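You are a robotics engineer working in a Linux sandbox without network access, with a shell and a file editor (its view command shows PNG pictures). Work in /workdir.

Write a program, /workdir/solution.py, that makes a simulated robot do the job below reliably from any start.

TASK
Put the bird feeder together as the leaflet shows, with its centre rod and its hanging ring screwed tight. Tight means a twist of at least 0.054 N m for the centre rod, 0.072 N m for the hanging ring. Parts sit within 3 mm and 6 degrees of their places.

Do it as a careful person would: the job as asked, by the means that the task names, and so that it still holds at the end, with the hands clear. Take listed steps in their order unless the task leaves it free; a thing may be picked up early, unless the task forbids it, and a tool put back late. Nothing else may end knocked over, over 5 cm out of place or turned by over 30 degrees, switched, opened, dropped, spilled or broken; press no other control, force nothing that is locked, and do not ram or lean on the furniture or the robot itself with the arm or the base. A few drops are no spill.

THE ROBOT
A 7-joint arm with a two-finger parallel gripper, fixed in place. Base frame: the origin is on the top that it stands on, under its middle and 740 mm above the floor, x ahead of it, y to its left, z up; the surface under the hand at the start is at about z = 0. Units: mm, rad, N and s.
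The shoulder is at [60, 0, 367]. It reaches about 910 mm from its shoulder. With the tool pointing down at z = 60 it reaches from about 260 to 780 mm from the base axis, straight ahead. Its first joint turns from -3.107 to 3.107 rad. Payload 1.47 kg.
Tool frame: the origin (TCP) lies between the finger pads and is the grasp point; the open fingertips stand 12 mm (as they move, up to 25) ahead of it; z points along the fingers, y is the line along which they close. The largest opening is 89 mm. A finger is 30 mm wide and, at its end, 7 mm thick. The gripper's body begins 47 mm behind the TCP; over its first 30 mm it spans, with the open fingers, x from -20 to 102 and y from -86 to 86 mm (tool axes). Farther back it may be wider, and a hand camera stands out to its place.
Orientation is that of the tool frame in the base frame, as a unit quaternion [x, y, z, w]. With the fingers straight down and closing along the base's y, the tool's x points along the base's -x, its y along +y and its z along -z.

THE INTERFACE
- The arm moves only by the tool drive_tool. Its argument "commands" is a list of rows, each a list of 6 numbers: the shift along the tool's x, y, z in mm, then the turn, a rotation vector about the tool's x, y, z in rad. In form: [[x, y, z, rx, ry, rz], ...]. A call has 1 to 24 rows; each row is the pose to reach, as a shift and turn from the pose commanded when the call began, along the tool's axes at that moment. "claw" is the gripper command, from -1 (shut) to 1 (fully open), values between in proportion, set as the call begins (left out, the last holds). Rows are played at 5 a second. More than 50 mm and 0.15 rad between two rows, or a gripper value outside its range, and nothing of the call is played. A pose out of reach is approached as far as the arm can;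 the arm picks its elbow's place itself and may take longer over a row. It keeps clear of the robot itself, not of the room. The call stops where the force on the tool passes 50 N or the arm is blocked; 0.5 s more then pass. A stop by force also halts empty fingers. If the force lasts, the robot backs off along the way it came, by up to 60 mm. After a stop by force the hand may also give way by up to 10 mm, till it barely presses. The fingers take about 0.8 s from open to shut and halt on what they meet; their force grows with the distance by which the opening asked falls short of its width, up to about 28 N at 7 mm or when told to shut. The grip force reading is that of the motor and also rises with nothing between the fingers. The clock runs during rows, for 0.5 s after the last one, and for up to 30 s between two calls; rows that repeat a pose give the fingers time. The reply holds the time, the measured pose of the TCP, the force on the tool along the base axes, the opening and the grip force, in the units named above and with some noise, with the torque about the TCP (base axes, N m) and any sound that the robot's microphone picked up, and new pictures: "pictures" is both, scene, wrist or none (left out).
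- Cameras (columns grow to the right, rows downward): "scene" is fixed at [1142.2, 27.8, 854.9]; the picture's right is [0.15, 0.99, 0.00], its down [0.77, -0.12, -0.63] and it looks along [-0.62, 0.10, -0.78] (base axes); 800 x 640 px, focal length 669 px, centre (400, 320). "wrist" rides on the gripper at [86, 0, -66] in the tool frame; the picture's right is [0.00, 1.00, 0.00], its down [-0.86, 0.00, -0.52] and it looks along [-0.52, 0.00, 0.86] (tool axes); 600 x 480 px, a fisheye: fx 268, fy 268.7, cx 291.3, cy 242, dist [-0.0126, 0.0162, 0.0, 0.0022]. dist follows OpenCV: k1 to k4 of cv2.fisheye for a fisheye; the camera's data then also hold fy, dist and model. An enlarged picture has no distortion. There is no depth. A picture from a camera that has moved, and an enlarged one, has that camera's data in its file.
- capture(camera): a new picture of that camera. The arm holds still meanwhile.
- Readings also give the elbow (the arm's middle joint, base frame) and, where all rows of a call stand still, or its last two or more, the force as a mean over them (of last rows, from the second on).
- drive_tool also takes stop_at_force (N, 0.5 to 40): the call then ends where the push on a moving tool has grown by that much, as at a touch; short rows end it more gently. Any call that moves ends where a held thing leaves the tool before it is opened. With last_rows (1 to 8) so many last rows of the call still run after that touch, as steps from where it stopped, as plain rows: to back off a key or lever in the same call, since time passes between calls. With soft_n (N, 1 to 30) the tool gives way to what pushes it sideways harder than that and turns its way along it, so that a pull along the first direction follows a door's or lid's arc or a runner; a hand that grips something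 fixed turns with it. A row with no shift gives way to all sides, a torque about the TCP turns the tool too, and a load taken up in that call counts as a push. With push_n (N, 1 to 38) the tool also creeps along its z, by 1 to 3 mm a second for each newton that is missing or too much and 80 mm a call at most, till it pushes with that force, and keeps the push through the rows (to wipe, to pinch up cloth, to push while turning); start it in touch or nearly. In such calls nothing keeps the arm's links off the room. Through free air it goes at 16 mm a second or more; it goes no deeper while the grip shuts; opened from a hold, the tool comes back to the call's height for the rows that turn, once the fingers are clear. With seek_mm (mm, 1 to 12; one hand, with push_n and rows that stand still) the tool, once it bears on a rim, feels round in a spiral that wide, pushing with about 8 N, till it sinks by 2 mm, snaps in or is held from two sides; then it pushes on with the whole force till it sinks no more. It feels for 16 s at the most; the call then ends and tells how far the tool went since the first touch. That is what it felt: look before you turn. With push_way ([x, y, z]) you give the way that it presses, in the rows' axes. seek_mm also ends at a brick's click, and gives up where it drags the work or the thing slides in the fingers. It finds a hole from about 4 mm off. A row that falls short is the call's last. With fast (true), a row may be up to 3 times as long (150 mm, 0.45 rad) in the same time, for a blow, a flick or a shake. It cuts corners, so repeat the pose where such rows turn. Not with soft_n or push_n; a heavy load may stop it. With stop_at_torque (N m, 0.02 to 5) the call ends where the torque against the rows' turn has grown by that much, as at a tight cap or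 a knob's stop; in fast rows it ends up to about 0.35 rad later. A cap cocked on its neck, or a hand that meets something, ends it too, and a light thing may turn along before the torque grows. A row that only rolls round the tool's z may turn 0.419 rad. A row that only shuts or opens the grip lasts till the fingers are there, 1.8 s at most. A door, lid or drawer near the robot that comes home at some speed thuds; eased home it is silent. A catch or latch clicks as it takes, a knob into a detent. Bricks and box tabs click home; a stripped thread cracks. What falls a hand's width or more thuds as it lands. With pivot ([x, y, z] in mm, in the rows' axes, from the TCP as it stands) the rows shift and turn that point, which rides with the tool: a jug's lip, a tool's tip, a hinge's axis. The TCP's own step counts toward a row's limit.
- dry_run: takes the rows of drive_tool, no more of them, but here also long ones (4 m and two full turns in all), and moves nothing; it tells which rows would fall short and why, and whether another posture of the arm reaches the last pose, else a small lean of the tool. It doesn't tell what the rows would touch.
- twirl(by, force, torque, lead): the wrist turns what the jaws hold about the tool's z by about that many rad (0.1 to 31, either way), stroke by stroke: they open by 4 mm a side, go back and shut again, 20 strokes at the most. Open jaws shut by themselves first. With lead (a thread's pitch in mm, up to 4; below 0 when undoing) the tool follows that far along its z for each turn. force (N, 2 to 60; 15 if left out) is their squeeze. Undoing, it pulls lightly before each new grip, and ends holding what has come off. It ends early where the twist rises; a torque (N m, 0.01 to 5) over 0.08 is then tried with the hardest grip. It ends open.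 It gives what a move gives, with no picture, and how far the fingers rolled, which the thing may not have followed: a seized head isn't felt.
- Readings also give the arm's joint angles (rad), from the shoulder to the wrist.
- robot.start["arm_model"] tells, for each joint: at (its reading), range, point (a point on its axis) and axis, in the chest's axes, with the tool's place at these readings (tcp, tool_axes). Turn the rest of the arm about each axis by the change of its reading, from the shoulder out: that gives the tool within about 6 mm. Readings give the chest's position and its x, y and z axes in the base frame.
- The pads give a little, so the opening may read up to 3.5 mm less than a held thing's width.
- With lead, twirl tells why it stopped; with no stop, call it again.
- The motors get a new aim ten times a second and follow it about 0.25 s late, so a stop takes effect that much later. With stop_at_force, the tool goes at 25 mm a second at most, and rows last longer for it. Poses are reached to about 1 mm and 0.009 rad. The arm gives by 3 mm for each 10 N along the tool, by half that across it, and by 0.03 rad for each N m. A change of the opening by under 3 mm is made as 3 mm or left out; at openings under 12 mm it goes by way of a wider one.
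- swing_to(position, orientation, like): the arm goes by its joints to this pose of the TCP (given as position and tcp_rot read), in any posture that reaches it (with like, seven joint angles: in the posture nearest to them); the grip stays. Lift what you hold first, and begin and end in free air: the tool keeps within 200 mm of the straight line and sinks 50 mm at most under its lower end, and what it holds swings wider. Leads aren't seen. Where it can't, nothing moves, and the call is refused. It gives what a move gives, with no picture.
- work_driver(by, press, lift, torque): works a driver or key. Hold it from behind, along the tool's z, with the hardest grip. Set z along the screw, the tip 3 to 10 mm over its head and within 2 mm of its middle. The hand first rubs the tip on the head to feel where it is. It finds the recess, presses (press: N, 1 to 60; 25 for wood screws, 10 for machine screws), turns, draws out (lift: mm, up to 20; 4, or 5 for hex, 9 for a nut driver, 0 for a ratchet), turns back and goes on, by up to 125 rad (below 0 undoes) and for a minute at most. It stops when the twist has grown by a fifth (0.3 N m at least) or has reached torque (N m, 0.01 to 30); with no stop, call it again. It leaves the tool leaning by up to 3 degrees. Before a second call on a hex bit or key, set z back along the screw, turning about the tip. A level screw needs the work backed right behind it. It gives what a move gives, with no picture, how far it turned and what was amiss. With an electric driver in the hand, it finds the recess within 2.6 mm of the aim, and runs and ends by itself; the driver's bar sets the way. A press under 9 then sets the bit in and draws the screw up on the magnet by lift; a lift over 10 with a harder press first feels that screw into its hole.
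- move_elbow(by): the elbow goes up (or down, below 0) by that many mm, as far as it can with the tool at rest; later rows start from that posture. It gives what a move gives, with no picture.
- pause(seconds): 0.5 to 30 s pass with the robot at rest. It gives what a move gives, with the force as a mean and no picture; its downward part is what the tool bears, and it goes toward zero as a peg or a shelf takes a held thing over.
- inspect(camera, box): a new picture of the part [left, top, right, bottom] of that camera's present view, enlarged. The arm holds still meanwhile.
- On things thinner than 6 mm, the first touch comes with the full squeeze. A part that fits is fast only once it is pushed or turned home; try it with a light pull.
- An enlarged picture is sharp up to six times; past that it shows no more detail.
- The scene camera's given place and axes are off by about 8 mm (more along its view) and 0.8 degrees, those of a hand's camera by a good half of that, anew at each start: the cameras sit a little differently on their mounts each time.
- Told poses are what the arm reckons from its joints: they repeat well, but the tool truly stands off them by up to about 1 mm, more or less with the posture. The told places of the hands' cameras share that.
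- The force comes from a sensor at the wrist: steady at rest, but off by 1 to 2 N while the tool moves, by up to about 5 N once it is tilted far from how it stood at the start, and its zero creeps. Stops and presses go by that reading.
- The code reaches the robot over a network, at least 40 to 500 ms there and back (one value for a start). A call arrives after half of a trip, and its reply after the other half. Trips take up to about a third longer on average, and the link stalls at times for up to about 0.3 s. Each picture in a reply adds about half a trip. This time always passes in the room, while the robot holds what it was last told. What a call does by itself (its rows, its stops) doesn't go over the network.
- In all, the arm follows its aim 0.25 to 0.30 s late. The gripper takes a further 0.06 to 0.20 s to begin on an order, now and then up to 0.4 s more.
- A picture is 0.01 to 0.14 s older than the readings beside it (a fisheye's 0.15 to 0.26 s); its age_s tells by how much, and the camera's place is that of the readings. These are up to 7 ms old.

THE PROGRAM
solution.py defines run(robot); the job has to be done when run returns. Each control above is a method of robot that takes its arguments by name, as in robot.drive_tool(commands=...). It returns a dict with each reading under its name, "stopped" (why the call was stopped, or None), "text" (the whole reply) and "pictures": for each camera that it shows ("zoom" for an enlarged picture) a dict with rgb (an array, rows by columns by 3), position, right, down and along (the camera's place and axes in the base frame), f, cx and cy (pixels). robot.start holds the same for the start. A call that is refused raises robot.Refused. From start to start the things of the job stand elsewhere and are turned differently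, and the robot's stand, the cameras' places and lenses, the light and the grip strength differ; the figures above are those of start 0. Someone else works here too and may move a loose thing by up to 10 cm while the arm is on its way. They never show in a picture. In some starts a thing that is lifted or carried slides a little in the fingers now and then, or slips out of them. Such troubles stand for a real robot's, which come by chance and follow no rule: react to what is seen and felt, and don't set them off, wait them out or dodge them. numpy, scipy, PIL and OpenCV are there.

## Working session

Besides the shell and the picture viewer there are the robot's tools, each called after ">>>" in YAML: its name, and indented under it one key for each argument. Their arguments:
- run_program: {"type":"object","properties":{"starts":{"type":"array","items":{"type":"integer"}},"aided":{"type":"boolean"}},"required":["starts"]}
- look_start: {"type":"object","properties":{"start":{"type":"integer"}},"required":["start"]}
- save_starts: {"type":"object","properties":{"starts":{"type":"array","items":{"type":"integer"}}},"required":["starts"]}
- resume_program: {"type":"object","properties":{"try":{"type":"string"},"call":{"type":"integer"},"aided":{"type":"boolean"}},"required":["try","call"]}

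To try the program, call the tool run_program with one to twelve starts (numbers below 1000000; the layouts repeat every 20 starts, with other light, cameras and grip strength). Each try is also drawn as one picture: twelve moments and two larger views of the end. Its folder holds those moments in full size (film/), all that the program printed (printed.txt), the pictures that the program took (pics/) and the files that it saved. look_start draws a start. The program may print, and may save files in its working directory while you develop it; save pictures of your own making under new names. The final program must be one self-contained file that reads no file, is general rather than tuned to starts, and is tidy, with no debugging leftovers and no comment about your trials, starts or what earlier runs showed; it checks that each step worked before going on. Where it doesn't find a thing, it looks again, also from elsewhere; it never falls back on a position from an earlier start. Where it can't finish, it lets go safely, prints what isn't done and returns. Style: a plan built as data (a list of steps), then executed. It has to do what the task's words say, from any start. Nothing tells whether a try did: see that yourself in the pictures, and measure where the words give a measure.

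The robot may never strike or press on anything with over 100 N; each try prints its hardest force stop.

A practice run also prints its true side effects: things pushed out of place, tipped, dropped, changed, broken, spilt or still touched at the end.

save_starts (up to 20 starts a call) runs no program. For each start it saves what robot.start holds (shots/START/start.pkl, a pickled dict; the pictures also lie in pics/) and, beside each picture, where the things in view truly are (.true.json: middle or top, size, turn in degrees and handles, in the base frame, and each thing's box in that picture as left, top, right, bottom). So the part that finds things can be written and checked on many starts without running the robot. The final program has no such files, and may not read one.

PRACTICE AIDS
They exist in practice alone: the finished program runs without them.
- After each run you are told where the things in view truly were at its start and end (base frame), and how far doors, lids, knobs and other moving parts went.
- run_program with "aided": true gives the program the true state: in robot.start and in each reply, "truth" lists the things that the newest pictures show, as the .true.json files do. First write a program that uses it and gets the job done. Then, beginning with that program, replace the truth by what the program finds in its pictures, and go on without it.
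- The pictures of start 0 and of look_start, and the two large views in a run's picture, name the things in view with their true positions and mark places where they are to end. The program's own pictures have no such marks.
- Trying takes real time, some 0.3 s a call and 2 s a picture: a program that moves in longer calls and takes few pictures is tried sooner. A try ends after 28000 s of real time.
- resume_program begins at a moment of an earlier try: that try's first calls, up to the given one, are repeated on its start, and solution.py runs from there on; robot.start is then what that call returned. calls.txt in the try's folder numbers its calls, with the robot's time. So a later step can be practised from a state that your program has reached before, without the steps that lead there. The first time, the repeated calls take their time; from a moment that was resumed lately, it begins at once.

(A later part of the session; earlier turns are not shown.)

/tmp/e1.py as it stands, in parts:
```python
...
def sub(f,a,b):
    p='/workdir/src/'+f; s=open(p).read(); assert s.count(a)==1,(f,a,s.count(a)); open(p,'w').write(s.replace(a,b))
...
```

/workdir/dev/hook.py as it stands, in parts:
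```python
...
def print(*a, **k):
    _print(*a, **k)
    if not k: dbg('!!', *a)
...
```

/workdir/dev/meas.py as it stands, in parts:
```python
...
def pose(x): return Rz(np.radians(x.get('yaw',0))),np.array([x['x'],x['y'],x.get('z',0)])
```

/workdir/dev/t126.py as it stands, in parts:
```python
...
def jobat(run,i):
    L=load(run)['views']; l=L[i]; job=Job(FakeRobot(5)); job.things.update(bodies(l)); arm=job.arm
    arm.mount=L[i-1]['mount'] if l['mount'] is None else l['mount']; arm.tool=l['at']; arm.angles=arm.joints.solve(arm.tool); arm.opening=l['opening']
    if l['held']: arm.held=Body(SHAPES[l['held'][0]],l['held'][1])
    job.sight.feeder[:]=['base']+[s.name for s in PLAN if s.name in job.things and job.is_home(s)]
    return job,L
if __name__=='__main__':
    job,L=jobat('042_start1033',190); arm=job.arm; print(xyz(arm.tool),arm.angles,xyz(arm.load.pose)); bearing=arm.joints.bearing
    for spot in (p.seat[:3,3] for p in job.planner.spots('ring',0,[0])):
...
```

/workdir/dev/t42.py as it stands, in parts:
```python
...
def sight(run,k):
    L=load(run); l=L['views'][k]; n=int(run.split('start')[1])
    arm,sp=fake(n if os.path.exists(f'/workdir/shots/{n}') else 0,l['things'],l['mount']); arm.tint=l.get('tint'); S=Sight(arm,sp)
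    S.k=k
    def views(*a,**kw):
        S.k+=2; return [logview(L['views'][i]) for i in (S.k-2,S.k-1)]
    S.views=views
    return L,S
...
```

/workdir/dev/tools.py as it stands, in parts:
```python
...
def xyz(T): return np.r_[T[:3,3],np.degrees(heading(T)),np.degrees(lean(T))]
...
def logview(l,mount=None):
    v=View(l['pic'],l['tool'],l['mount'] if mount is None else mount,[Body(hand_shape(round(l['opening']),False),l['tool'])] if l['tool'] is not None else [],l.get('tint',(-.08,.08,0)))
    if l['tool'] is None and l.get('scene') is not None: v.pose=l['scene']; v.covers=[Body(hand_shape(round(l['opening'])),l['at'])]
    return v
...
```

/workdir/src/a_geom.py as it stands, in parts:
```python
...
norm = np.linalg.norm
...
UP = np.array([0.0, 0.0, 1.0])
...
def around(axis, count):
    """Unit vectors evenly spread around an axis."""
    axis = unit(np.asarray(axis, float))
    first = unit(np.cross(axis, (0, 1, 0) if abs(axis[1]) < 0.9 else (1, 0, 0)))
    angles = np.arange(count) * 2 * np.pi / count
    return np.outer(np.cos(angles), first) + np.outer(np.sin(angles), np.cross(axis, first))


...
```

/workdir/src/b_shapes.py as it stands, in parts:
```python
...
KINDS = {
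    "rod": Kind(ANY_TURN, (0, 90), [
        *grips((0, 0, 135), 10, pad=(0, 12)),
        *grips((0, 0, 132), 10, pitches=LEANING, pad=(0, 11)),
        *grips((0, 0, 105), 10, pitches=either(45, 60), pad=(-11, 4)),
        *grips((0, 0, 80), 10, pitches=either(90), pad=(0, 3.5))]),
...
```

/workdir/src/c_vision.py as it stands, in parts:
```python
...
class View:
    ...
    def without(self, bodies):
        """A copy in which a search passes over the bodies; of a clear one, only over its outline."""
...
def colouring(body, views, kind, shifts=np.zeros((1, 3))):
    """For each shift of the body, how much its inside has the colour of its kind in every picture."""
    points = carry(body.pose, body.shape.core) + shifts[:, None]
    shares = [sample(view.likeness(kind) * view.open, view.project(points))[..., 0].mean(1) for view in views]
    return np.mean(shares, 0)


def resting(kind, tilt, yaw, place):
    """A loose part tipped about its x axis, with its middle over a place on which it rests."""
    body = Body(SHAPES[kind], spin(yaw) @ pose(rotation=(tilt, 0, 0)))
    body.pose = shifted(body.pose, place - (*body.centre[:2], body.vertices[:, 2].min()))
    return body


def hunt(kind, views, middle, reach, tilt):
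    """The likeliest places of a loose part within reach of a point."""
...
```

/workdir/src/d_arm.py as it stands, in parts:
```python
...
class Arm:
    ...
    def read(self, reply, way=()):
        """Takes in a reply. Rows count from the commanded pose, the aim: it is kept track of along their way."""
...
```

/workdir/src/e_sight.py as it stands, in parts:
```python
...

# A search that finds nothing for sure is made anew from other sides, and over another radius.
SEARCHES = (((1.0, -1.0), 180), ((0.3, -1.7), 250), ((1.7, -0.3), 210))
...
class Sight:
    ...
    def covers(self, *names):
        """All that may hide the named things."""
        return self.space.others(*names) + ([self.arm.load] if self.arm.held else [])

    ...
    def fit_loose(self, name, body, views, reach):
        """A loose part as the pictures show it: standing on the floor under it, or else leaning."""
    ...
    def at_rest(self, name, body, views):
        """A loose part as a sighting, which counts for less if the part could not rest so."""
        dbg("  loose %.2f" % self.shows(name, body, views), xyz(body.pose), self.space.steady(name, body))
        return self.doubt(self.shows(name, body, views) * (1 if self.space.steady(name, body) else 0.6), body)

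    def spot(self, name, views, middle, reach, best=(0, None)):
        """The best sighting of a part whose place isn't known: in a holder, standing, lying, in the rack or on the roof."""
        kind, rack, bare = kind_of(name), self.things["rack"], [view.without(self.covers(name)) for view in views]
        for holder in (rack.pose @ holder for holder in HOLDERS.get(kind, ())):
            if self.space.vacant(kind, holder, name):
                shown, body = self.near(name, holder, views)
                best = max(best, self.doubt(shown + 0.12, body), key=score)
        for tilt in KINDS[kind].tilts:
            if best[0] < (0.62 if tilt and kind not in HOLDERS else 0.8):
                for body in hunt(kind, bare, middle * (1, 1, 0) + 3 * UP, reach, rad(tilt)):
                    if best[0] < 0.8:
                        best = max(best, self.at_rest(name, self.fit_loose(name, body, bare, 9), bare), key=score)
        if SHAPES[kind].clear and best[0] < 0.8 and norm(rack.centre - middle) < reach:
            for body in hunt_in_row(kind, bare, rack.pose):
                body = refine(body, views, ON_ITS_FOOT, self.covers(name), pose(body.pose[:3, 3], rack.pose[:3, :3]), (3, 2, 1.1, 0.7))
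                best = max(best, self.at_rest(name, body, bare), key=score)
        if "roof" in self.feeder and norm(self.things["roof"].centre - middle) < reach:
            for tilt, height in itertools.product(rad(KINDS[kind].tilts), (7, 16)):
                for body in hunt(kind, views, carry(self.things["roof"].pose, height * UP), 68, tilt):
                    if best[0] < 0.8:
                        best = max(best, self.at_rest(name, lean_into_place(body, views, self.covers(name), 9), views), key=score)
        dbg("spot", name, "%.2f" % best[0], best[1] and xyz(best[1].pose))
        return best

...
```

```bash
cd /workdir; grep -n -i -E "washer|^pic|look" runs/042_start1026/dbg.log | tail -80 | cut -c1-190; sed -n 200,387p src/c_vision.py
```

```text
10:#26 p9 survey tray [ 774.27 -156.91    0.    134.89    0.  ] lost ['ring', 'washer', 'roof', 'frame', 'cone']
15:#26 p9 spot washer 0.76 [ 819.88 -229.2     4.     -5.88    0.  ]
261:#536 p138 plan washer final grip 30.9 0.8333333333333334 [ 819.23 -228.95   32.97  -20.88  155.  ]
262:#540 p139 confirm washer 0.96 [-0.17 -0.3   0.    0.  ]
264:#544 p139 !! IN HAND washer real 1791
265:#545 p139 !! LET FALL washer 38 0.3 [628.  18. 195.] call 545 real 1794
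267:#553 p141 above washer 0.25 [-0.23 -0.19 -0.08] 0.33 3.0
275:#553 p141 spot washer 0.82 [629.03  16.01 128.26 -20.7   15.4 ]
276:#562 p144 study washer 0.85 [628.57  16.22 128.83 -36.82  18.56] [629.44  15.53 132.14] True
277:#562 p144 study washer 0.85 [628.59  16.21 128.81 170.69  18.36] [629.45  15.52 132.13] True
278:#562 p144 study washer 0.92 [ 603.22  -47.38   12.58 -142.4    80.98] [600.91 -44.8   13.13] True
279:#562 p144 !! washer: no grip is in reach
281:#568 p146 above washer 0.00 [0. 0. 0.] 0.00 2.0
288:#568 p146 spot washer 0.68 [709.58 -28.29  15.56  48.76 110.54]
289:#577 p149 study washer 0.40 [696.83 -50.81  13.04  47.5   67.99] [694.55 -48.5   14.35] True
290:#577 p149 study washer 0.43 [ 690.99  -46.43   13.82 -137.2   112.07] [693.27 -48.74  12.5 ] True
291:#577 p149 study washer 0.46 [676.64  -2.3   17.71  67.7   89.25] [679.87  -3.63  17.75] True
292:#577 p149 study washer 0.47 [ 675.91   -3.52   15.33 -102.49  107.9 ] [672.62  -3.    14.25] True
293:#577 p149 study washer 0.14 [720.51 -30.74   0.   -16.28   0.  ] [720.51 -30.74   3.5 ] True
294:#577 p149 study washer 0.74 [662.47  -9.22   8.17   5.06  29.28] [664.18  -9.29  11.22] True
295:#577 p149 study washer 0.31 [ 715.79  -22.69    6.75 -128.64  102.17] [718.28 -25.04   6.01] True
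296:#577 p149 study washer 0.49 [719.62 -33.01   3.37  57.63  67.55] [717.34 -30.71   4.71] True
297:#577 p149 study washer 0.27 [741.16  -0.74  14.35  46.   100.11] [743.66  -3.11  13.74] True
298:#577 p149 study washer 0.40 [696.83 -50.81  13.04  47.5   67.99] [694.55 -48.5   14.35] True
299:#577 p149 study washer 0.47 [723.   -29.77   3.64  56.56  67.54] [720.72 -27.48   4.98] True
300:#577 p149 study washer 0.39 [697.06 -50.59  13.16  47.62  67.97] [694.78 -48.28  14.47] True
301:#577 p149 !! washer: no grip is in reach
303:#583 p151 above washer 0.00 [0. 0. 0.] 0.00 2.0
310:#583 p151 spot washer 0.68 [706.4  -29.68  12.92  47.58 110.74]
312:#589 p153 above washer 0.00 [0. 0. 0.] 0.00 2.0
316:#589 p153 spot washer 0.68 [706.4  -29.68  12.92  47.58 110.74]
318:#595 p155 above washer 0.32 [ 0.56 -0.02  0.01] 0.24 1.8
323:#595 p155 spot washer 0.80 [629.37  15.78 128.58 -13.92   5.33]
324:#604 p158 study washer 0.86 [627.92  16.77 128.96 -37.73  18.39] [628.77  16.08 132.28] True
325:#604 p158 study washer 0.84 [629.55  15.86 128.35 158.58  18.5 ] [630.41  15.17 131.67] True
326:#604 p158 study washer 0.76 [ 628.64  -23.44   18.65 -116.97   76.45] [625.87 -21.47  19.47] True
327:#604 p158 study washer 0.68 [625.04 -29.22  33.63  46.27  84.31] [627.6  -31.58  33.98] True
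328:#604 p158 study washer 0.50 [630.42 -33.54   8.   -10.85   0.  ] [630.42 -33.54  11.5 ] True
329:#604 p158 study washer 0.00 [581.69   3.75   8.   -16.28   0.  ] [581.69   3.75  11.5 ] True
330:#604 p158 study washer 0.84 [628.65  16.2  128.69 179.7   18.62] [629.53  15.51 132.  ] True
331:#604 p158 study washer 0.84 [628.66  16.22 128.67   7.38  18.53] [629.53  15.53 131.99] True
332:#604 p158 study washer 0.85 [627.98  16.87 128.94 -44.02  18.46] [628.84  16.17 132.26] True
333:#604 p158 study washer 0.86 [627.92  16.77 128.96 -37.73  18.39] [628.77  16.08 132.28] True
334:#604 p158 study washer 0.84 [628.67  16.21 128.67  -5.69  18.46] [629.53  15.52 131.99] True
335:#604 p158 study washer 0.85 [628.1   16.97 128.95 -51.18  18.03] [628.92  16.27 132.28] True
336:#604 p158 plan washer final grip 30.9 0.0 [634.53  11.4  154.6  -53.5  161.61]
337:#608 p159 confirm washer 0.88 [ 0.52 -0.14 -0.01  1.01]
339:#612 p159 !! IN HAND washer real 2089
340:#614 p159 !! LET FALL washer 58 -0.6 [604. -20. 192.] call 614 real 2094
343:#622 p161 above washer 0.30 [-0.44  0.45  0.15] 0.31 1.9
352:#622 p161 spot washer 0.88 [604.13 -19.52 122.9   -6.08  18.48]
353:#631 p164 study washer 0.90 [604.21 -19.65 123.4  -28.96  18.64] [604.13 -20.76 126.72] True
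354:#631 p164 study washer 0.90 [604.22 -19.66 123.48 160.91  18.71] [604.14 -20.78 126.8 ] True
355:#631 p164 plan washer final grip 30.9 0.0 [603.64 -28.31 149.08  38.54 161.29]
356:#635 p165 confirm washer 0.89 [-0.44 -0.29 -0.03  0.26]
358:#639 p165 !! IN HAND washer real 2168
359:#640 p165 !! LET FALL washer 125 0.5 [714.  -3. 192.] call 640 real 2172
362:#648 p167 above washer 0.37 [ 0.02 -0.51 -0.08] 0.41 1.9
381:#648 p167 spot washer 0.43 [708.81 -15.44  10.66  59.43  82.  ]
383:#654 p169 above washer 0.30 [ 0.26 -0.08 -0.29] 0.27 1.9
402:#654 p169 spot washer 0.64 [680.82  40.45 109.67 -83.72  95.05]
404:#660 p171 above washer 0.00 [0. 0. 0.] 0.00 2.0
406:#660 p171 spot washer 0.72 [719.74 -22.66  10.75   8.13  39.6 ]
407:#669 p174 study washer 0.90 [719.64 -22.73   8.25  11.12  39.61] [718.05 -21.16  10.95] True
408:#669 p174 study washer 0.63 [720.03 -22.99   6.47 171.69  22.33] [719.05 -22.1    9.7 ] True
409:#669 p174 plan washer final grip 30.9 1.7000000000000002 [713.39 -15.69  36.26 -42.24 171.27]
410:#674 p175 confirm washer 0.97 [ 0.24  0.26 -0.01 -0.42]
418:#693 p180 above washer 0.97 [-0.36 -0.73  0.04] 0.43 3.1
419:#693 p180 !! FITTED washer
420:#693 p180 == washer call 693 real 2351


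def nudge(numbers, freedom):
    change = numbers * np.array(freedom, float)
    return pose(change[:3], change[3:])


def refine(body, views, freedom, covers=(), axes=None, windows=(1.6, 1.1, 0.8, 0.6)):
    """The body, moved to fit the pictures.

    freedom holds the expected errors in three shifts and three turns along axes;
    these are the base frame's, at the body's middle, if left out.
    """
    axes = pose(body.centre) if axes is None else axes

    def moved(numbers):
        return axes @ nudge(numbers[:6], freedom) @ inv(axes) @ body.pose

    def placed(numbers):
        at = moved(numbers)
        return [shifted(at, view.slack * view.pose[:3, :2] @ shift) for view, shift in zip(views, numbers[6:].reshape(-1, 2))]

    sightings = [(body.shape, view, covers) for view in views]
    return Body(body.shape, moved(fit_outlines(sightings, placed, 6 + 2 * len(views), windows)))


def best_fit(body, rivals, views, freedom, covers, axes=None, lead=12):
    """The body as fitted where it is, and its support.

    A rival place wins if it fits worse in no view, and better by a margin that grows, up to lead, the less likely it is.
    """
    axes = pose(body.centre) if axes is None else axes
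    fits = [refine(start, views, freedom, covers, axes) for start in (body, *rivals)]
    merits = np.array([[evidence(fit, view, covers) for view in views] for fit in fits])
    gains = merits - merits[0]
    changes = [inv(axes) @ fit.pose @ inv(body.pose) @ axes for fit in fits]
    surprises = np.array([norm(np.r_[change[:3, 3], turn_of(change)] / freedom) ** 2 for change in changes])
    margins = gains.sum(1) + 2 * np.minimum(gains, 0).sum(1) - np.clip(1.5 * (surprises - surprises[0]), 4, lead)
    dbg("merits", merits.round(0).tolist(), np.array([norm(fit.vertices - fits[0].vertices, axis=1).max() for fit in fits[1:]]).round(1)) if len(rivals) > 1 and margins.max() > -4 else 0
    best = fits[margins.argmax() if margins.max() > 0 else 0]
    return best, support(best, views, covers)


def refit(body, views, freedom, covers, reach, swing):
    """Fits a body anew around its place; one that leans a little is also tried upright."""
    upright = [Body(body.shape, level(body.pose, body.pose[2, 3]))] if 0.002 < lean(body.pose) < 0.05 else []
    rivals = [search(start, views, reach, swing, covers, finest=0.7) for start in (body, *upright)]
    return best_fit(body, rivals, views, freedom, covers)


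def contrasts(body, views, covers, shifts, step):
    """For each shift of the body and each point of its outline, how strongly the picture changes across it."""
    columns = [np.zeros((len(shifts), 1))]
    for view in views:
        reach = max(0.6 * step * view.scale(body.centre), 1.2)
        points, normals = visible_edges(body, view, covers, max(7.0, 2 * reach))
        if len(points):
            pixels, image = view.project(points + shifts[:, None]), view.blurred(0.45 * reach)
            change = norm(sample(image, pixels + reach * normals) - sample(image, pixels - reach * normals), axis=2)
            columns.append(change / (change + 14) * sample(view.open, pixels)[..., 0])
    return np.hstack(columns)


def turned(body, pivot, rotation):
    return Body(body.shape, pose(pivot, rotation) @ pose(-pivot) @ body.pose)


def best_of(bodies, views, covers, shifts, step):
    """Of some bodies, each tried at some shifts, the one whose outline shows best."""
    best = -np.inf, None
    for body in bodies:
        merits = (contrasts(body, views, covers, shifts, step) - 0.25).sum(1)
        best = max(best, (merits.max(), Body(body.shape, shifted(body.pose, shifts[merits.argmax()]))), key=score)
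    return best[1]


def grid(reach, step):
    count = int(np.ceil(reach / step - 1e-6))
    return np.arange(-count, count + 1) * step


def plane_grid(reach, step):
    x, y = np.meshgrid(grid(reach[0], step), grid(reach[1], step))
    return np.stack([x, y, 0 * x], -1)


def search(body, views, reach, swing=0.0, covers=(), axes=None, finest=1.0):
    """Slides and turns the body in the x-y plane of axes to where its outline shows best."""
    axes = pose(body.centre) if axes is None else axes
    pivot, step = carry(inv(body.pose), axes[:3, 3]), max(finest, reach / 10, body.shape.radius * swing / 24)
    while True:
        turns = [turned(body, carry(body.pose, pivot), angle * axes[:3, 2]) for angle in grid(swing, 1.5 * step / body.shape.radius)]
        body = best_of(turns, views, covers, plane_grid((reach, reach), step).reshape(-1, 3) @ axes[:3, :3].T, step)
        if step <= finest:
            return body
        reach, swing = 1.5 * step, min(swing, 2 * step / body.shape.radius)
        step = max(finest, step / 2.5)


def at_best_range(body, view, reach):
    """Moves the body toward the camera or away from it, to where its outline has the size that the picture shows."""
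    sight = unit(body.centre - view.eye)
    bodies = [Body(body.shape, shifted(body.pose, length * sight)) for length in grid(reach, 1.5)]
    return search(best_of(bodies, [view], (), plane_grid((5, 5), 1.0).reshape(-1, 3), 1.0), [view], 2, 0.03, finest=0.7)


def register(view, body, reach, covers=()):
    """Corrects the pose of a picture that is up to reach off, so that it shows a body where that is."""
    axes, pixel = pose(body.centre, view.pose[:3, :3]), max(1 / view.scale(body.centre), 0.5)
    seen = search(body, [view], reach, reach / 1000, covers, axes, 1.4 * pixel)
    freedom = reach * np.array([1, 1, 1, 0.002, 0.002, 0.002])
    seen = refine(seen, [view], freedom, covers, axes, pixel * np.array([4, 4, 3, 3, 2, 2, 1.5]))
    view.pose = body.pose @ inv(seen.pose) @ view.pose


def green_spots(view):
    """Where on the table a picture shows the largest green patches."""
    points = plane_grid((700, 900), 6.0) + (400, 0, 14)
    green, pixels = np.clip((view.tint - view.colours())[..., :2].min(-1) / 0.15, 0, 1), view.project(points)
    green = cv2.GaussianBlur(sample(green.astype(np.float32), pixels)[..., 0] * view.inside(pixels), (0, 0), 7.5)
    for _ in range(3):
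        spot = points.reshape(-1, 3)[green.argmax()]
        green[norm(points - spot, axis=2) < 130] = 0
        yield spot * (1, 1, 0)


def colouring(body, views, kind, shifts=np.zeros((1, 3))):
    """For each shift of the body, how much its inside has the colour of its kind in every picture."""
    points = carry(body.pose, body.shape.core) + shifts[:, None]
    shares = [sample(view.likeness(kind) * view.open, view.project(points))[..., 0].mean(1) for view in views]
    return np.mean(shares, 0)


def resting(kind, tilt, yaw, place):
    """A loose part tipped about its x axis, with its middle over a place on which it rests."""
    body = Body(SHAPES[kind], spin(yaw) @ pose(rotation=(tilt, 0, 0)))
    body.pose = shifted(body.pose, place - (*body.centre[:2], body.vertices[:, 2].min()))
    return body


def hunt(kind, views, middle, reach, tilt):
    """The likeliest places of a loose part within reach of a point."""
    shape, step = SHAPES[kind], 4.0
    shifts, finds = plane_grid((reach, reach), step).reshape(-1, 3), []
    period = 2 * np.pi if tilt else 2 * np.pi / len(KINDS[kind].turns)
    for yaw in np.arange(0, period, min(1.6 * step / shape.radius, 0.5)):
        body = resting(kind, tilt, yaw, middle)
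        colour = 0.15 + colouring(body, views, kind, shifts)
        near = np.argsort(-colour)[:len(shifts) // (1 if kind in ("pane", "rod") else 12)]
        edges = [contrasts(body, views, (), some, step).mean(1) for some in np.array_split(shifts[near], len(near) // 3000 + 1)]
        scores = colour[near] * np.concatenate(edges) ** 2
        finds += [(scores[k], Body(shape, shifted(body.pose, shifts[near[k]]))) for k in np.argsort(-scores)[:6]]
    chosen = []
    for _, body in sorted(finds, key=score, reverse=True):
        if len(chosen) < 3 and not any(alike(body, other) for other in chosen):
            chosen.append(body)
    return chosen


def hunt_in_row(kind, views, rack):
    """For each lean, the likeliest place of a part that has fallen among its holders and is still in line with them."""
    middle = carry(rack, np.mean(HOLDERS[kind], 0)[:3, 3])
    shifts = plane_grid((24, 130), 2.0).reshape(-1, 3) @ rack[:3, :3].T
    for tilt in rad(either(*range(14, 80, 3))):
        yield best_of([resting(kind, tilt, heading(rack), middle)], views, (), shifts, 2.0)


def alike(a, b):
    return norm(a.centre - b.centre) < 0.5 * a.shape.radius and a.pose[:3, 2] @ b.pose[:3, 2] > 0.7


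def lean_into_place(body, views, covers, reach):
    """Fits a part that may lie in any way: it is turned about one axis after another, and slid all ways each time."""
    for step, swing in ((reach / 4, 0.3), (reach / 7, 0.15), (0.7, 0.06)):
        shifts = np.array(list(itertools.product(grid(4 * step, step), repeat=3)))
        for axis in (UP, *around(UP, 4)[:2] @ turn((0, 0, heading(body.pose))).T):
            turns = [turned(body, body.centre, angle * axis) for angle in grid(swing, 1.3 * step / body.shape.radius)]
            body = best_of(turns, views, covers, shifts[shifts[:, 2] >= min(-2 * step - body.vertices[:, 2].min(), 0)], step)
    return refine(body, views, (1.5, 1.5, 1.5, 0.04, 0.04, 0.04), covers, windows=(1.2, 0.9, 0.7, 0.6))


def by_its_ends(body, views, covers):
    """The body, slid along its length if its ends then show clearly better."""
    def merit(slide):
        return sum(evidence(Body(body.shape, shifted(body.pose, slide * body.lengthwise)), view, covers) for view in views)

    slide = max(grid(20, 1.0), key=lambda slide: merit(slide) - 8 * (slide != 0))
    return Body(body.shape, shifted(body.pose, slide * body.lengthwise))
```

```bash
cd /workdir; cat > dev/t127.py <<'E'
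from t126 import *
import time
def replay(run,pics,true,tilts):
    job,L=jobat(run,pics[-1]); job.things.pop('washer',None); job.arm.held=None
    if 'washer' in job.sight.feeder: job.sight.feeder.remove('washer')
    KINDS['washer'].tilts=tilts
    V=[logview(L[i]) for i in pics]
    for v in V: v.slack=.8
    # middle = where the two cameras look
    a,b=[(v.eye,v.pose[:3,2]) for v in V]
    mid=np.mean([e+d*(20-e[2])/d[2] for e,d in (a,b)],0)
    t=time.time(); s,body=job.sight.spot('washer',V,mid,210)
    print(run,pics,tilts,'mid',mid,'%.2f'%s,body and xyz(body.pose),'off %.0f'%norm(body.centre-true) if body else None,'%.0fs'%(time.time()-t),flush=True)
if __name__=='__main__':
  for tilts in ((0,),(0,40)):
    for run,sets,true in (('042_start1026',[(166,167),(168,169),(170,171)],(718,-21,11)),('042_start1033',[(146,147),(163,164)],(366,-47,13))):
        for p in sets: replay(run,p,np.array(true),tilts)
E
cd dev; OMP_NUM_THREADS=1 timeout 550 python3 t127.py; grep -n -E "washer" ../runs/042_start1033/dbg.log | cut -c1-150 | sed -n 1,70p
```

```text
042_start1026 (166, 167) (0,) mid [714.3   -2.57  20.  ] 0.49 [719.9  -22.58   5.69  -7.28  22.86] off 2 5s
042_start1026 (168, 169) (0,) mid [595.39  37.34  20.  ] 0.44 [719.16 -21.13   6.9   19.88   9.28] off 1 7s
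042_start1026 (170, 171) (0,) mid [ 772.53 -156.05   20.  ] 0.55 [717.18 -20.49  12.77  26.71  14.15] off 5 2s
042_start1033 (146, 147) (0,) mid [400.12 -54.41  20.  ] 0.26 [366.46 -45.37   0.    -0.     0.  ] off 10 6s
042_start1033 (163, 164) (0,) mid [ 268.74 -147.26   20.  ] 0.26 [365.34 -43.71  10.75   2.36  10.88] off 3 1s
042_start1026 (166, 167) (0, 40) mid [714.3   -2.57  20.  ] 0.85 [ 719.6   -22.24    6.57 -118.43   39.75] off 2 6s
042_start1026 (168, 169) (0, 40) mid [595.39  37.34  20.  ] 0.62 [666.88  -6.07 107.33  43.51  66.44] off 110 17s
042_start1026 (170, 171) (0, 40) mid [ 772.53 -156.05   20.  ] 0.75 [ 719.46  -22.63    8.93 -142.68   39.01] off 1 6s
042_start1033 (146, 147) (0, 40) mid [400.12 -54.41  20.  ] 0.52 [487.48  48.32 126.83  70.84  79.28] off 194 15s
042_start1033 (163, 164) (0, 40) mid [ 268.74 -147.26   20.  ] 0.49 [361.35 -40.45   9.69 169.96  62.45] off 11 4s
17:#26 p9 survey tray [ 269.44 -146.85    0.     48.21    0.  ] lost ['ring', 'washer', 'roof', 'frame', 'cone']
22:#26 p9 spot washer 0.80 [ 198.86 -196.57    3.48  -13.61    7.18]
249:#489 p132 study washer 0.89 [ 198.34 -195.37    4.      2.55    0.  ] [ 198.34 -195.37    7.5 ] True
250:#489 p132 study washer 0.89 [ 198.36 -195.41    4.    167.22    0.  ] [ 198.36 -195.41    7.5 ] True
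251:#489 p132 plan washer final grip 30.9 0.9333333333333333 [ 198.71 -195.96   32.97  -57.45  155.  ]
252:#493 p133 confirm washer 0.88 [ 0.24 -0.17 -0.03  0.  ]
254:#497 p133 !! IN HAND washer real 1706
255:#498 p133 !! LET FALL washer 38 0.3 [400.  34. 194.] call 498 real 1709
257:#506 p135 above washer 0.30 [-0.26 -0.35 -0.06] 0.30 2.7
266:#506 p135 spot washer 0.83 [404.4   29.14 128.98   2.85  18.5 ]
267:#515 p138 study washer 0.85 [404.48  29.52 129.35   6.19  18.56] [404.04  28.5  132.67] True
268:#515 p138 study washer 0.70 [ 404.19   29.79  128.59 -173.      9.47] [404.48  29.3  132.04] True
269:#515 p138 study washer 0.30 [341.12  15.53  19.13  80.69  83.94] [344.54  14.92  19.5 ] True
270:#515 p138 study washer 0.12 [347.14   4.69  30.85 101.05 112.24] [350.27   5.53  29.52] True
271:#515 p138 study washer 0.42 [345.36  32.11  25.05 -22.3   39.49] [343.95  30.39  27.75] True
272:#515 p138 study washer 0.19 [380.13  20.58   8.   -10.85   0.  ] [380.13  20.58  11.5 ] True
273:#515 p138 study washer 0.85 [ 404.46   29.54  129.26 -176.33   18.6 ] [404.02  28.51 132.58] True
274:#515 p138 study washer 0.86 [404.5   29.58 129.42  28.64  18.59] [404.06  28.55 132.74] True
275:#515 p138 plan washer final grip 30.9 0.0 [401.09  21.66 155.03  44.05 161.41]
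276:#519 p139 confirm washer 0.94 [-0.38  0.08  0.04 -0.11]
278:#523 p139 !! IN HAND washer real 1804
279:#525 p139 !! LET FALL washer 58 -0.6 [357.  48. 192.] call 525 real 1810
282:#533 p141 above washer 0.30 [-0.54 -0.39 -0.1 ] 0.28 2.7
296:#533 p141 spot washer 0.79 [357.18  47.88 123.74  21.51  19.73]
297:#542 p144 study washer 0.87 [357.22  47.94 123.98  13.86  18.37] [356.36  47.25 127.3 ] True
298:#542 p144 study washer 0.89 [ 357.23   47.95  124.06 -140.82   18.37] [356.37  47.26 127.39] True
299:#542 p144 plan washer final grip 30.9 0.9333333333333333 [350.77  42.34 151.75  11.82 167.42]
300:#546 p145 confirm washer 0.93 [-0.33  0.26  0.04  0.32]
302:#550 p145 !! IN HAND washer real 1894
303:#551 p145 !! LET FALL washer 125 0.5 [401. -55. 191.] call 551 real 1896
306:#559 p147 above washer 0.31 [0.23 0.35 0.35] 0.34 2.0
324:#559 p147 spot washer 0.44 [479.44  28.79 128.38  45.03  87.11]
326:#565 p149 above washer 0.28 [-0.18 -0.69 -0.43] 0.25 2.2
345:#565 p149 spot washer 0.62 [500.04 237.61  12.4  140.69  76.07]
347:#571 p151 above washer 0.00 [0. 0. 0.] 0.00 2.0
350:#571 p151 spot washer 0.62 [500.04 237.61  12.4  140.69  76.07]
352:#577 p153 above washer 0.00 [0. 0. 0.] 0.00 2.0
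356:#577 p153 spot washer 0.62 [500.04 237.61  12.4  140.69  76.07]
357:#586 p156 study washer 0.33 [497.08 253.48  14.21 142.96  89.22] [499.19 256.27  14.26] True
358:#586 p156 study washer 0.35 [503.37 263.51  12.91 -46.63  62.48] [501.29 261.2   14.53] True
359:#586 p156 study washer 0.35 [534.07 217.24  20.56 141.7  100.48] [536.36 219.8   19.93] True
360:#586 p156 study washer 0.28 [513.1  242.2   20.45 143.56 111.57] [515.48 244.42  19.17] True
361:#586 p156 study washer 0.17 [538.29 239.49   4.     5.43   0.  ] [538.29 239.49   7.5 ] True
362:#586 p156 study washer 0.17 [518.43 258.32   4.   -16.28   0.  ] [518.43 258.32   7.5 ] True
363:#586 p156 study washer 0.39 [520.51 248.11  13.01 -53.76  62.43] [518.45 245.8   14.63] True
364:#586 p156 study washer 0.41 [505.61 266.86  20.44 133.25  62.38] [503.53 264.56  22.06] True
365:#586 p156 study washer 0.23 [511.89 262.58   4.36 138.19  32.06] [513.7  262.98   7.33] True
366:#586 p156 study washer 0.33 [497.08 253.48  14.21 142.96  89.22] [499.19 256.27  14.26] True
367:#586 p156 study washer 0.31 [494.86 251.67  14.28 132.35 100.42] [497.02 254.34  13.65] True
368:#586 p156 study washer 0.31 [494.42 251.72  14.42 141.47 100.69] [496.71 254.29  13.78] True
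369:#586 p156 !! washer: the part is not where it was seen
372:#592 p158 above washer 0.31 [ 0.17 -0.09 -0.41] 0.32 1.6
390:#592 p158 spot washer 0.57 [491.69 261.47   7.51 -29.68  74.22]
392:#598 p160 above washer 0.00 [0. 0. 0.] 0.00 2.0
399:#598 p160 spot washer 0.57 [491.69 261.47   7.51 -29.68  74.22]
401:#604 p162 above washer 0.29 [-0.43 -0.35 -0.64] 0.28 1.1
419:#604 p162 spot washer 0.57 [491.69 261.47   7.51 -29.68  74.22]
421:#610 p164 above washer 0.08 [0. 0. 0.] 0.04 2.0
428:#610 p164 spot washer 0.67 [337.09 -25.4   23.68 -33.49 101.  ]
429:#619 p167 study washer 0.35 [339.31 -30.9   17.11 -37.47  82.22] [341.65 -28.34  17.59] True
430:#619 p167 study washer 0.36 [343.25 -25.96  15.36 146.38  75.55] [341.56 -28.9   16.23] True
431:#619 p167 study washer 0.50 [363.51 -48.23  10.78 117.31  55.3 ] [366.28 -47.46  12.77] True
432:#619 p167 study washer 0.33 [346.95 -31.81  17.02 -47.95  87.71] [344.4  -34.2   17.16] True
433:#619 p167 study washer 0.83 [364.82 -48.79   8.01   6.37  31.86] [366.05 -47.41  10.98] True
434:#619 p167 study washer 0.20 [349.81 -22.23   0.   -16.27   0.  ] [349.81 -22.23   3.5 ] True
435:#619 p167 study washer 0.32 [344.04 -25.42  16.07 156.86  74.68] [342.17 -28.24  17.  ] True
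436:#619 p167 study washer 0.34 [339.4  -30.9   17.07 -33.42  81.73] [341.68 -28.3   17.57] True
437:#619 p167 study washer 0.35 [343.06 -26.49  16.13 -47.99  69.34] [341.02 -29.05  17.37] True
438:#619 p167 study washer 0.35 [339.31 -30.9   17.11 -37.47  82.22] [341.65 -28.34  17.59] True
439:#619 p167 study washer 0.33 [339.77 -31.07  16.57 -35.92  81.45] [342.06 -28.47  17.09] True
```

```bash
cd /workdir; cat > dev/t128.py <<'E'
from t126 import *
import time
def replay(run,pics,true):
    job,L=jobat(run,pics[-1]); job.things.pop('washer',None); job.arm.held=None
    if 'washer' in job.sight.feeder: job.sight.feeder.remove('washer')
    V=[logview(L[i]) for i in pics]
    for v in V: v.slack=.8
    a,b=[(v.eye,v.pose[:3,2]) for v in V]
    mid=np.mean([e+d*(20-e[2])/d[2] for e,d in (a,b)],0)
    S=job.sight; name='washer'
    s,body=S.spot('washer',V,mid,210); t=time.time()
    bare=[v.without(S.covers(name)) for v in V]
    out=[]
    for way in around(UP,6):
        g=resting('washer',0.6,np.arctan2(way[1],way[0]),body.centre*(1,1,0)+2*UP)
        r=S.at_rest(name,S.fit_loose(name,g,bare,9),bare); out.append(r)
    best=max(out,key=score)
    print(run,pics,'%.2f'%s,'->',['%.2f'%o[0] for o in out],xyz(best[1].pose),'off %.0f'%norm(best[1].centre-true),'%.0fs'%(time.time()-t),flush=True)
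for run,sets,true in (('042_start1026',[(166,167),(168,169),(170,171)],(718,-21,11)),('042_start1033',[(146,147),(163,164),(148,149),(150,151),(152,153),(157,158)],(366,-47,11))):
    for p in sets: replay(run,p,np.array(true))
E
cd dev; OMP_NUM_THREADS=1 timeout 550 python3 t128.py
```

```text
042_start1026 (166, 167) 0.49 -> ['0.42', '0.47', '0.27', '0.34', '0.46', '0.29'] [ 718.03  -20.35    0.   -140.32    0.  ] off 8 4s
042_start1026 (168, 169) 0.44 -> ['0.53', '0.57', '0.56', '0.48', '0.37', '0.49'] [ 720.18  -23.68    5.42 -132.83   23.98] off 3 5s
042_start1026 (170, 171) 0.55 -> ['0.51', '0.60', '0.57', '0.43', '0.42', '0.44'] [ 718.66  -21.72   16.09 -137.76   40.44] off 8 5s
042_start1033 (146, 147) 0.26 -> ['0.26', '0.26', '0.28', '0.28', '0.23', '0.26'] [365.89 -45.51   0.   -22.28   0.  ] off 8 5s
042_start1033 (163, 164) 0.26 -> ['0.48', '0.40', '0.40', '0.31', '0.45', '0.38'] [ 362.56  -40.95   10.44 -179.21   62.9 ] off 10 4s
042_start1033 (148, 149) 0.28 -> ['0.13', '0.19', '0.07', '0.06', '0.15', '0.40'] [496.1  237.75   9.06 144.22  61.89] off 316 4s
042_start1033 (150, 151) 0.48 -> ['0.23', '0.41', '0.13', '0.23', '0.09', '0.20'] [ 206.01   55.78    9.3  -143.04   50.24] off 193 4s
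042_start1033 (152, 153) 0.44 -> ['0.13', '0.33', '0.32', '0.45', '0.17', '0.14'] [533.91 229.26  11.28 -30.43  59.44] off 320 4s
042_start1033 (157, 158) 0.45 -> ['0.32', '0.22', '0.53', '0.11', '0.28', '0.34'] [491.52 261.41   8.28 -43.74  75.35] off 330 4s
```

```bash
cd /workdir; grep -n "COLOURS" -A14 src/b_shapes.py | head -40; grep -n "def likeness" -A16 src/c_vision.py; cat > dev/t129.py <<'E'
from t126 import *
import time
def replay(run,pics,true):
    job,L=jobat(run,pics[-1]); job.things.pop('washer',None); job.arm.held=None
    if 'washer' in job.sight.feeder: job.sight.feeder.remove('washer')
    V=[logview(L[i]) for i in pics]
    for v in V: v.slack=.8
    a,b=[(v.eye,v.pose[:3,2]) for v in V]
    mid=np.mean([e+d*(20-e[2])/d[2] for e,d in (a,b)],0)
    S=job.sight; name='washer'
    bare=[v.without(S.covers(name)) for v in V]
    print(run,pics)
    for g in hunt('washer',bare,mid*(1,1,0)+3*UP,210,0):
        f=S.fit_loose(name,g,bare,9)
        print('   ',xyz(f.pose),'shows %.2f'%S.at_rest(name,f,bare)[0],'colour %.2f %.2f'%(colouring(g,bare,'washer')[0],colouring(f,bare,'washer')[0]),'off %.0f'%norm(f.centre-true))
for run,sets,true in (('042_start1026',[(166,167),(168,169),(170,171)],(718,-21,11)),('042_start1033',[(146,147),(163,164),(148,149),(150,151),(152,153),(157,158)],(366,-47,11))):
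    for p in sets: replay(run,p,np.array(true))
E
cd dev; OMP_NUM_THREADS=1 timeout 550 python3 t129.py
```

```text
202:COLOURS = {
203-    "frame": ((-0.32, -0.33, -0.45), (0.13, 0.13, 0.5)),
204-    "cone": ((0.26, -1.0, -0.1), (0.1, 0.3, 0.6)), "ring": ((0.34, -0.95, -0.45), (0.12, 0.35, 0.6)),
205-    "post": ((0.43, -0.39, -0.55), (0.09, 0.1, 0.45)), "roof": ((0.67, -0.63, -0.5), (0.15, 0.16, 0.7)),
206-    "perch": ((0.26, -0.37, -0.1), (0.06, 0.08, 0.4)), "washer": ((0.07, -0.02, -1.05), (0.1, 0.13, 0.3)),
207-    "rod": ((0.08, -0.12, -0.3), (0.13, 0.18, 0.5)), "pane": ((0, -0.04, -0.05), (0.06, 0.09, 0.35)),
208-}
209-
210-
211-# ---------------------------------------------------------------- grips and the plan
212-
213-@dataclass(eq=False)
214-class Grip:
215-    """The tool's pose and the point between the pads, in the part's frame; and the part's width there."""
216-    tool: np.ndarray
63:    def likeness(self, kind):
64-        """From 0 to 1, how much each pixel has the colour of a kind of part."""
65-        if kind not in self.cache:
66-            middle, spread = COLOURS[kind]
67-            self.cache[kind] = np.exp(-0.5 * (((self.colours() - self.tint - middle) / spread) ** 2).sum(-1)).astype(np.float32)
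68-        return self.cache[kind]
69-
70-    def without(self, bodies):
71-        """A copy in which a search passes over the bodies; of a clear one, only over its outline."""
72-        view = copy.copy(self)
73-        view.open = self.open.copy()
74-        for body in (*self.covers, *bodies):
75-            for solid in body.shape.solids:
76-                local = carry(inv(self.pose) @ body.pose, solid.points)
77-                local = local[local[:, 2] > 0.3 * norm(local, axis=1)]
78-                if len(local) > 2 and solid.vertices[:, 2].max() > body.shape.floor:
79-                    hull = cv2.convexHull(self.pixels(local).round().astype(np.int32))
042_start1026 (166, 167)
    [717.95 -19.99   0.    12.25   0.  ] shows 0.34 colour 0.40 0.16 off 8
    [719.9  -22.58   5.69  -7.28  22.86] shows 0.49 colour 0.43 0.16 off 2
    [685.35 -34.8    0.     0.     0.  ] shows 0.26 colour 0.54 0.53 off 36
042_start1026 (168, 169)
    [719.16 -21.13   6.9   19.88   9.28] shows 0.44 colour 0.29 0.11 off 1
    [687.14 -31.89   0.    16.28   0.  ] shows 0.25 colour 0.46 0.45 off 34
    [719.23 -20.23   0.   -10.84   0.  ] shows 0.34 colour 0.31 0.11 off 8
042_start1026 (170, 171)
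    [717.14 -19.81   0.     0.     0.  ] shows 0.33 colour 0.28 0.14 off 8
    [717.18 -20.49  12.77  26.71  14.15] shows 0.55 colour 0.37 0.28 off 5
042_start1033 (146, 147)
    [366.37 -45.25   0.    -1.51   0.  ] shows 0.25 colour 0.26 0.08 off 8
    [366.46 -45.37   0.    -0.     0.  ] shows 0.26 colour 0.27 0.08 off 8
    [365.78 -45.22   0.    -1.18   0.  ] shows 0.24 colour 0.30 0.08 off 8
042_start1033 (163, 164)
    [365.34 -43.71  10.75   2.36  10.88] shows 0.26 colour 0.37 0.25 off 4
042_start1033 (148, 149)
    [513.41 236.73  -2.37  14.3   30.1 ] shows 0.28 colour 0.22 0.30 off 321
    [537.48 226.57   4.   -16.28   0.  ] shows 0.19 colour 0.23 0.07 off 323
    [570.3  196.83   4.     5.42   0.  ] shows 0.13 colour 0.21 0.06 off 318
042_start1033 (150, 151)
    [204.64  65.69   0.65  -7.89  50.27] shows 0.48 colour 0.66 0.22 off 200
    [166.15  52.27   0.    -0.     0.  ] shows 0.23 colour 0.74 0.51 off 223
042_start1033 (152, 153)
    [480.42 249.27   0.    15.44   0.  ] shows 0.19 colour 0.30 0.38 off 318
    [541.52 222.33  11.55 -26.18  58.5 ] shows 0.44 colour 0.36 0.19 off 319
    [513.25 218.41   0.     5.43   0.  ] shows 0.14 colour 0.38 0.39 off 304
042_start1033 (157, 158)
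    [512.75 224.7    0.    -0.     0.  ] shows 0.22 colour 0.41 0.40 off 309
    [491.26 261.85   7.79 -20.66  52.23] shows 0.45 colour 0.37 0.23 off 331
    [494.35 240.33   0.   -16.28   0.  ] shows 0.26 colour 0.38 0.34 off 315
```

```bash
cd /workdir; cat > /tmp/e200.py <<'E'
exec(open('/tmp/e1.py').read().split("sub('d_arm.py'")[0])
sub('e_sight.py',"""        for tilt in KINDS[kind].tilts:
            if best[0] < (0.62""","""        for tilt in KINDS[kind].tilts if KINDS[kind].tilts[1:] else (0, ON_A_RIM):
            if best[0] < (0.62""")
sub('e_sight.py',"""# A search that finds nothing""","""# The tilt at which a flat part may lean on a tray's rim, in degrees.
ON_A_RIM = 40

# A search that finds nothing""")
E
python3 /tmp/e200.py; cat > dev/t130.py <<'E'
from t127 import *
for run,sets,true in (('042_start1026',[(166,167),(168,169),(170,171)],(718,-21,11)),('042_start1033',[(146,147),(163,164),(148,149),(150,151),(152,153),(157,158)],(366,-47,11))):
    for p in sets: replay(run,p,np.array(true),(0,))
E
cd dev; OMP_NUM_THREADS=1 timeout 550 python3 t130.py
```

```text
042_start1026 (166, 167) (0,) mid [714.3   -2.57  20.  ] 0.85 [ 719.6   -22.24    6.57 -118.43   39.75] off 2 6s
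042_start1026 (168, 169) (0,) mid [595.39  37.34  20.  ] 0.44 [719.16 -21.13   6.9   19.88   9.28] off 1 12s
042_start1026 (170, 171) (0,) mid [ 772.53 -156.05   20.  ] 0.75 [ 719.46  -22.63    8.93 -142.68   39.01] off 1 5s
042_start1033 (146, 147) (0,) mid [400.12 -54.41  20.  ] 0.40 [348.84 -19.6   12.26 -28.22  69.07] off 31 10s
042_start1033 (163, 164) (0,) mid [ 268.74 -147.26   20.  ] 0.49 [361.35 -40.45   9.69 169.96  62.45] off 11 4s
042_start1033 (148, 149) (0,) mid [411.09  70.12  20.  ] 0.38 [540.28 198.07   9.54 126.97  61.65] off 304 11s
042_start1033 (150, 151) (0,) mid [ 269.8 -145.4   20. ] 0.74 [363.83 -47.7    8.26 141.47  32.55] off 1 5s
042_start1033 (152, 153) (0,) mid [675.39 270.4   20.  ] 0.44 [541.52 222.33  11.55 -26.18  58.5 ] off 319 5s
042_start1033 (157, 158) (0,) mid [501.74 239.98  20.  ] 0.48 [491.42 262.02   5.42 -43.63  75.79] off 331 5s
```

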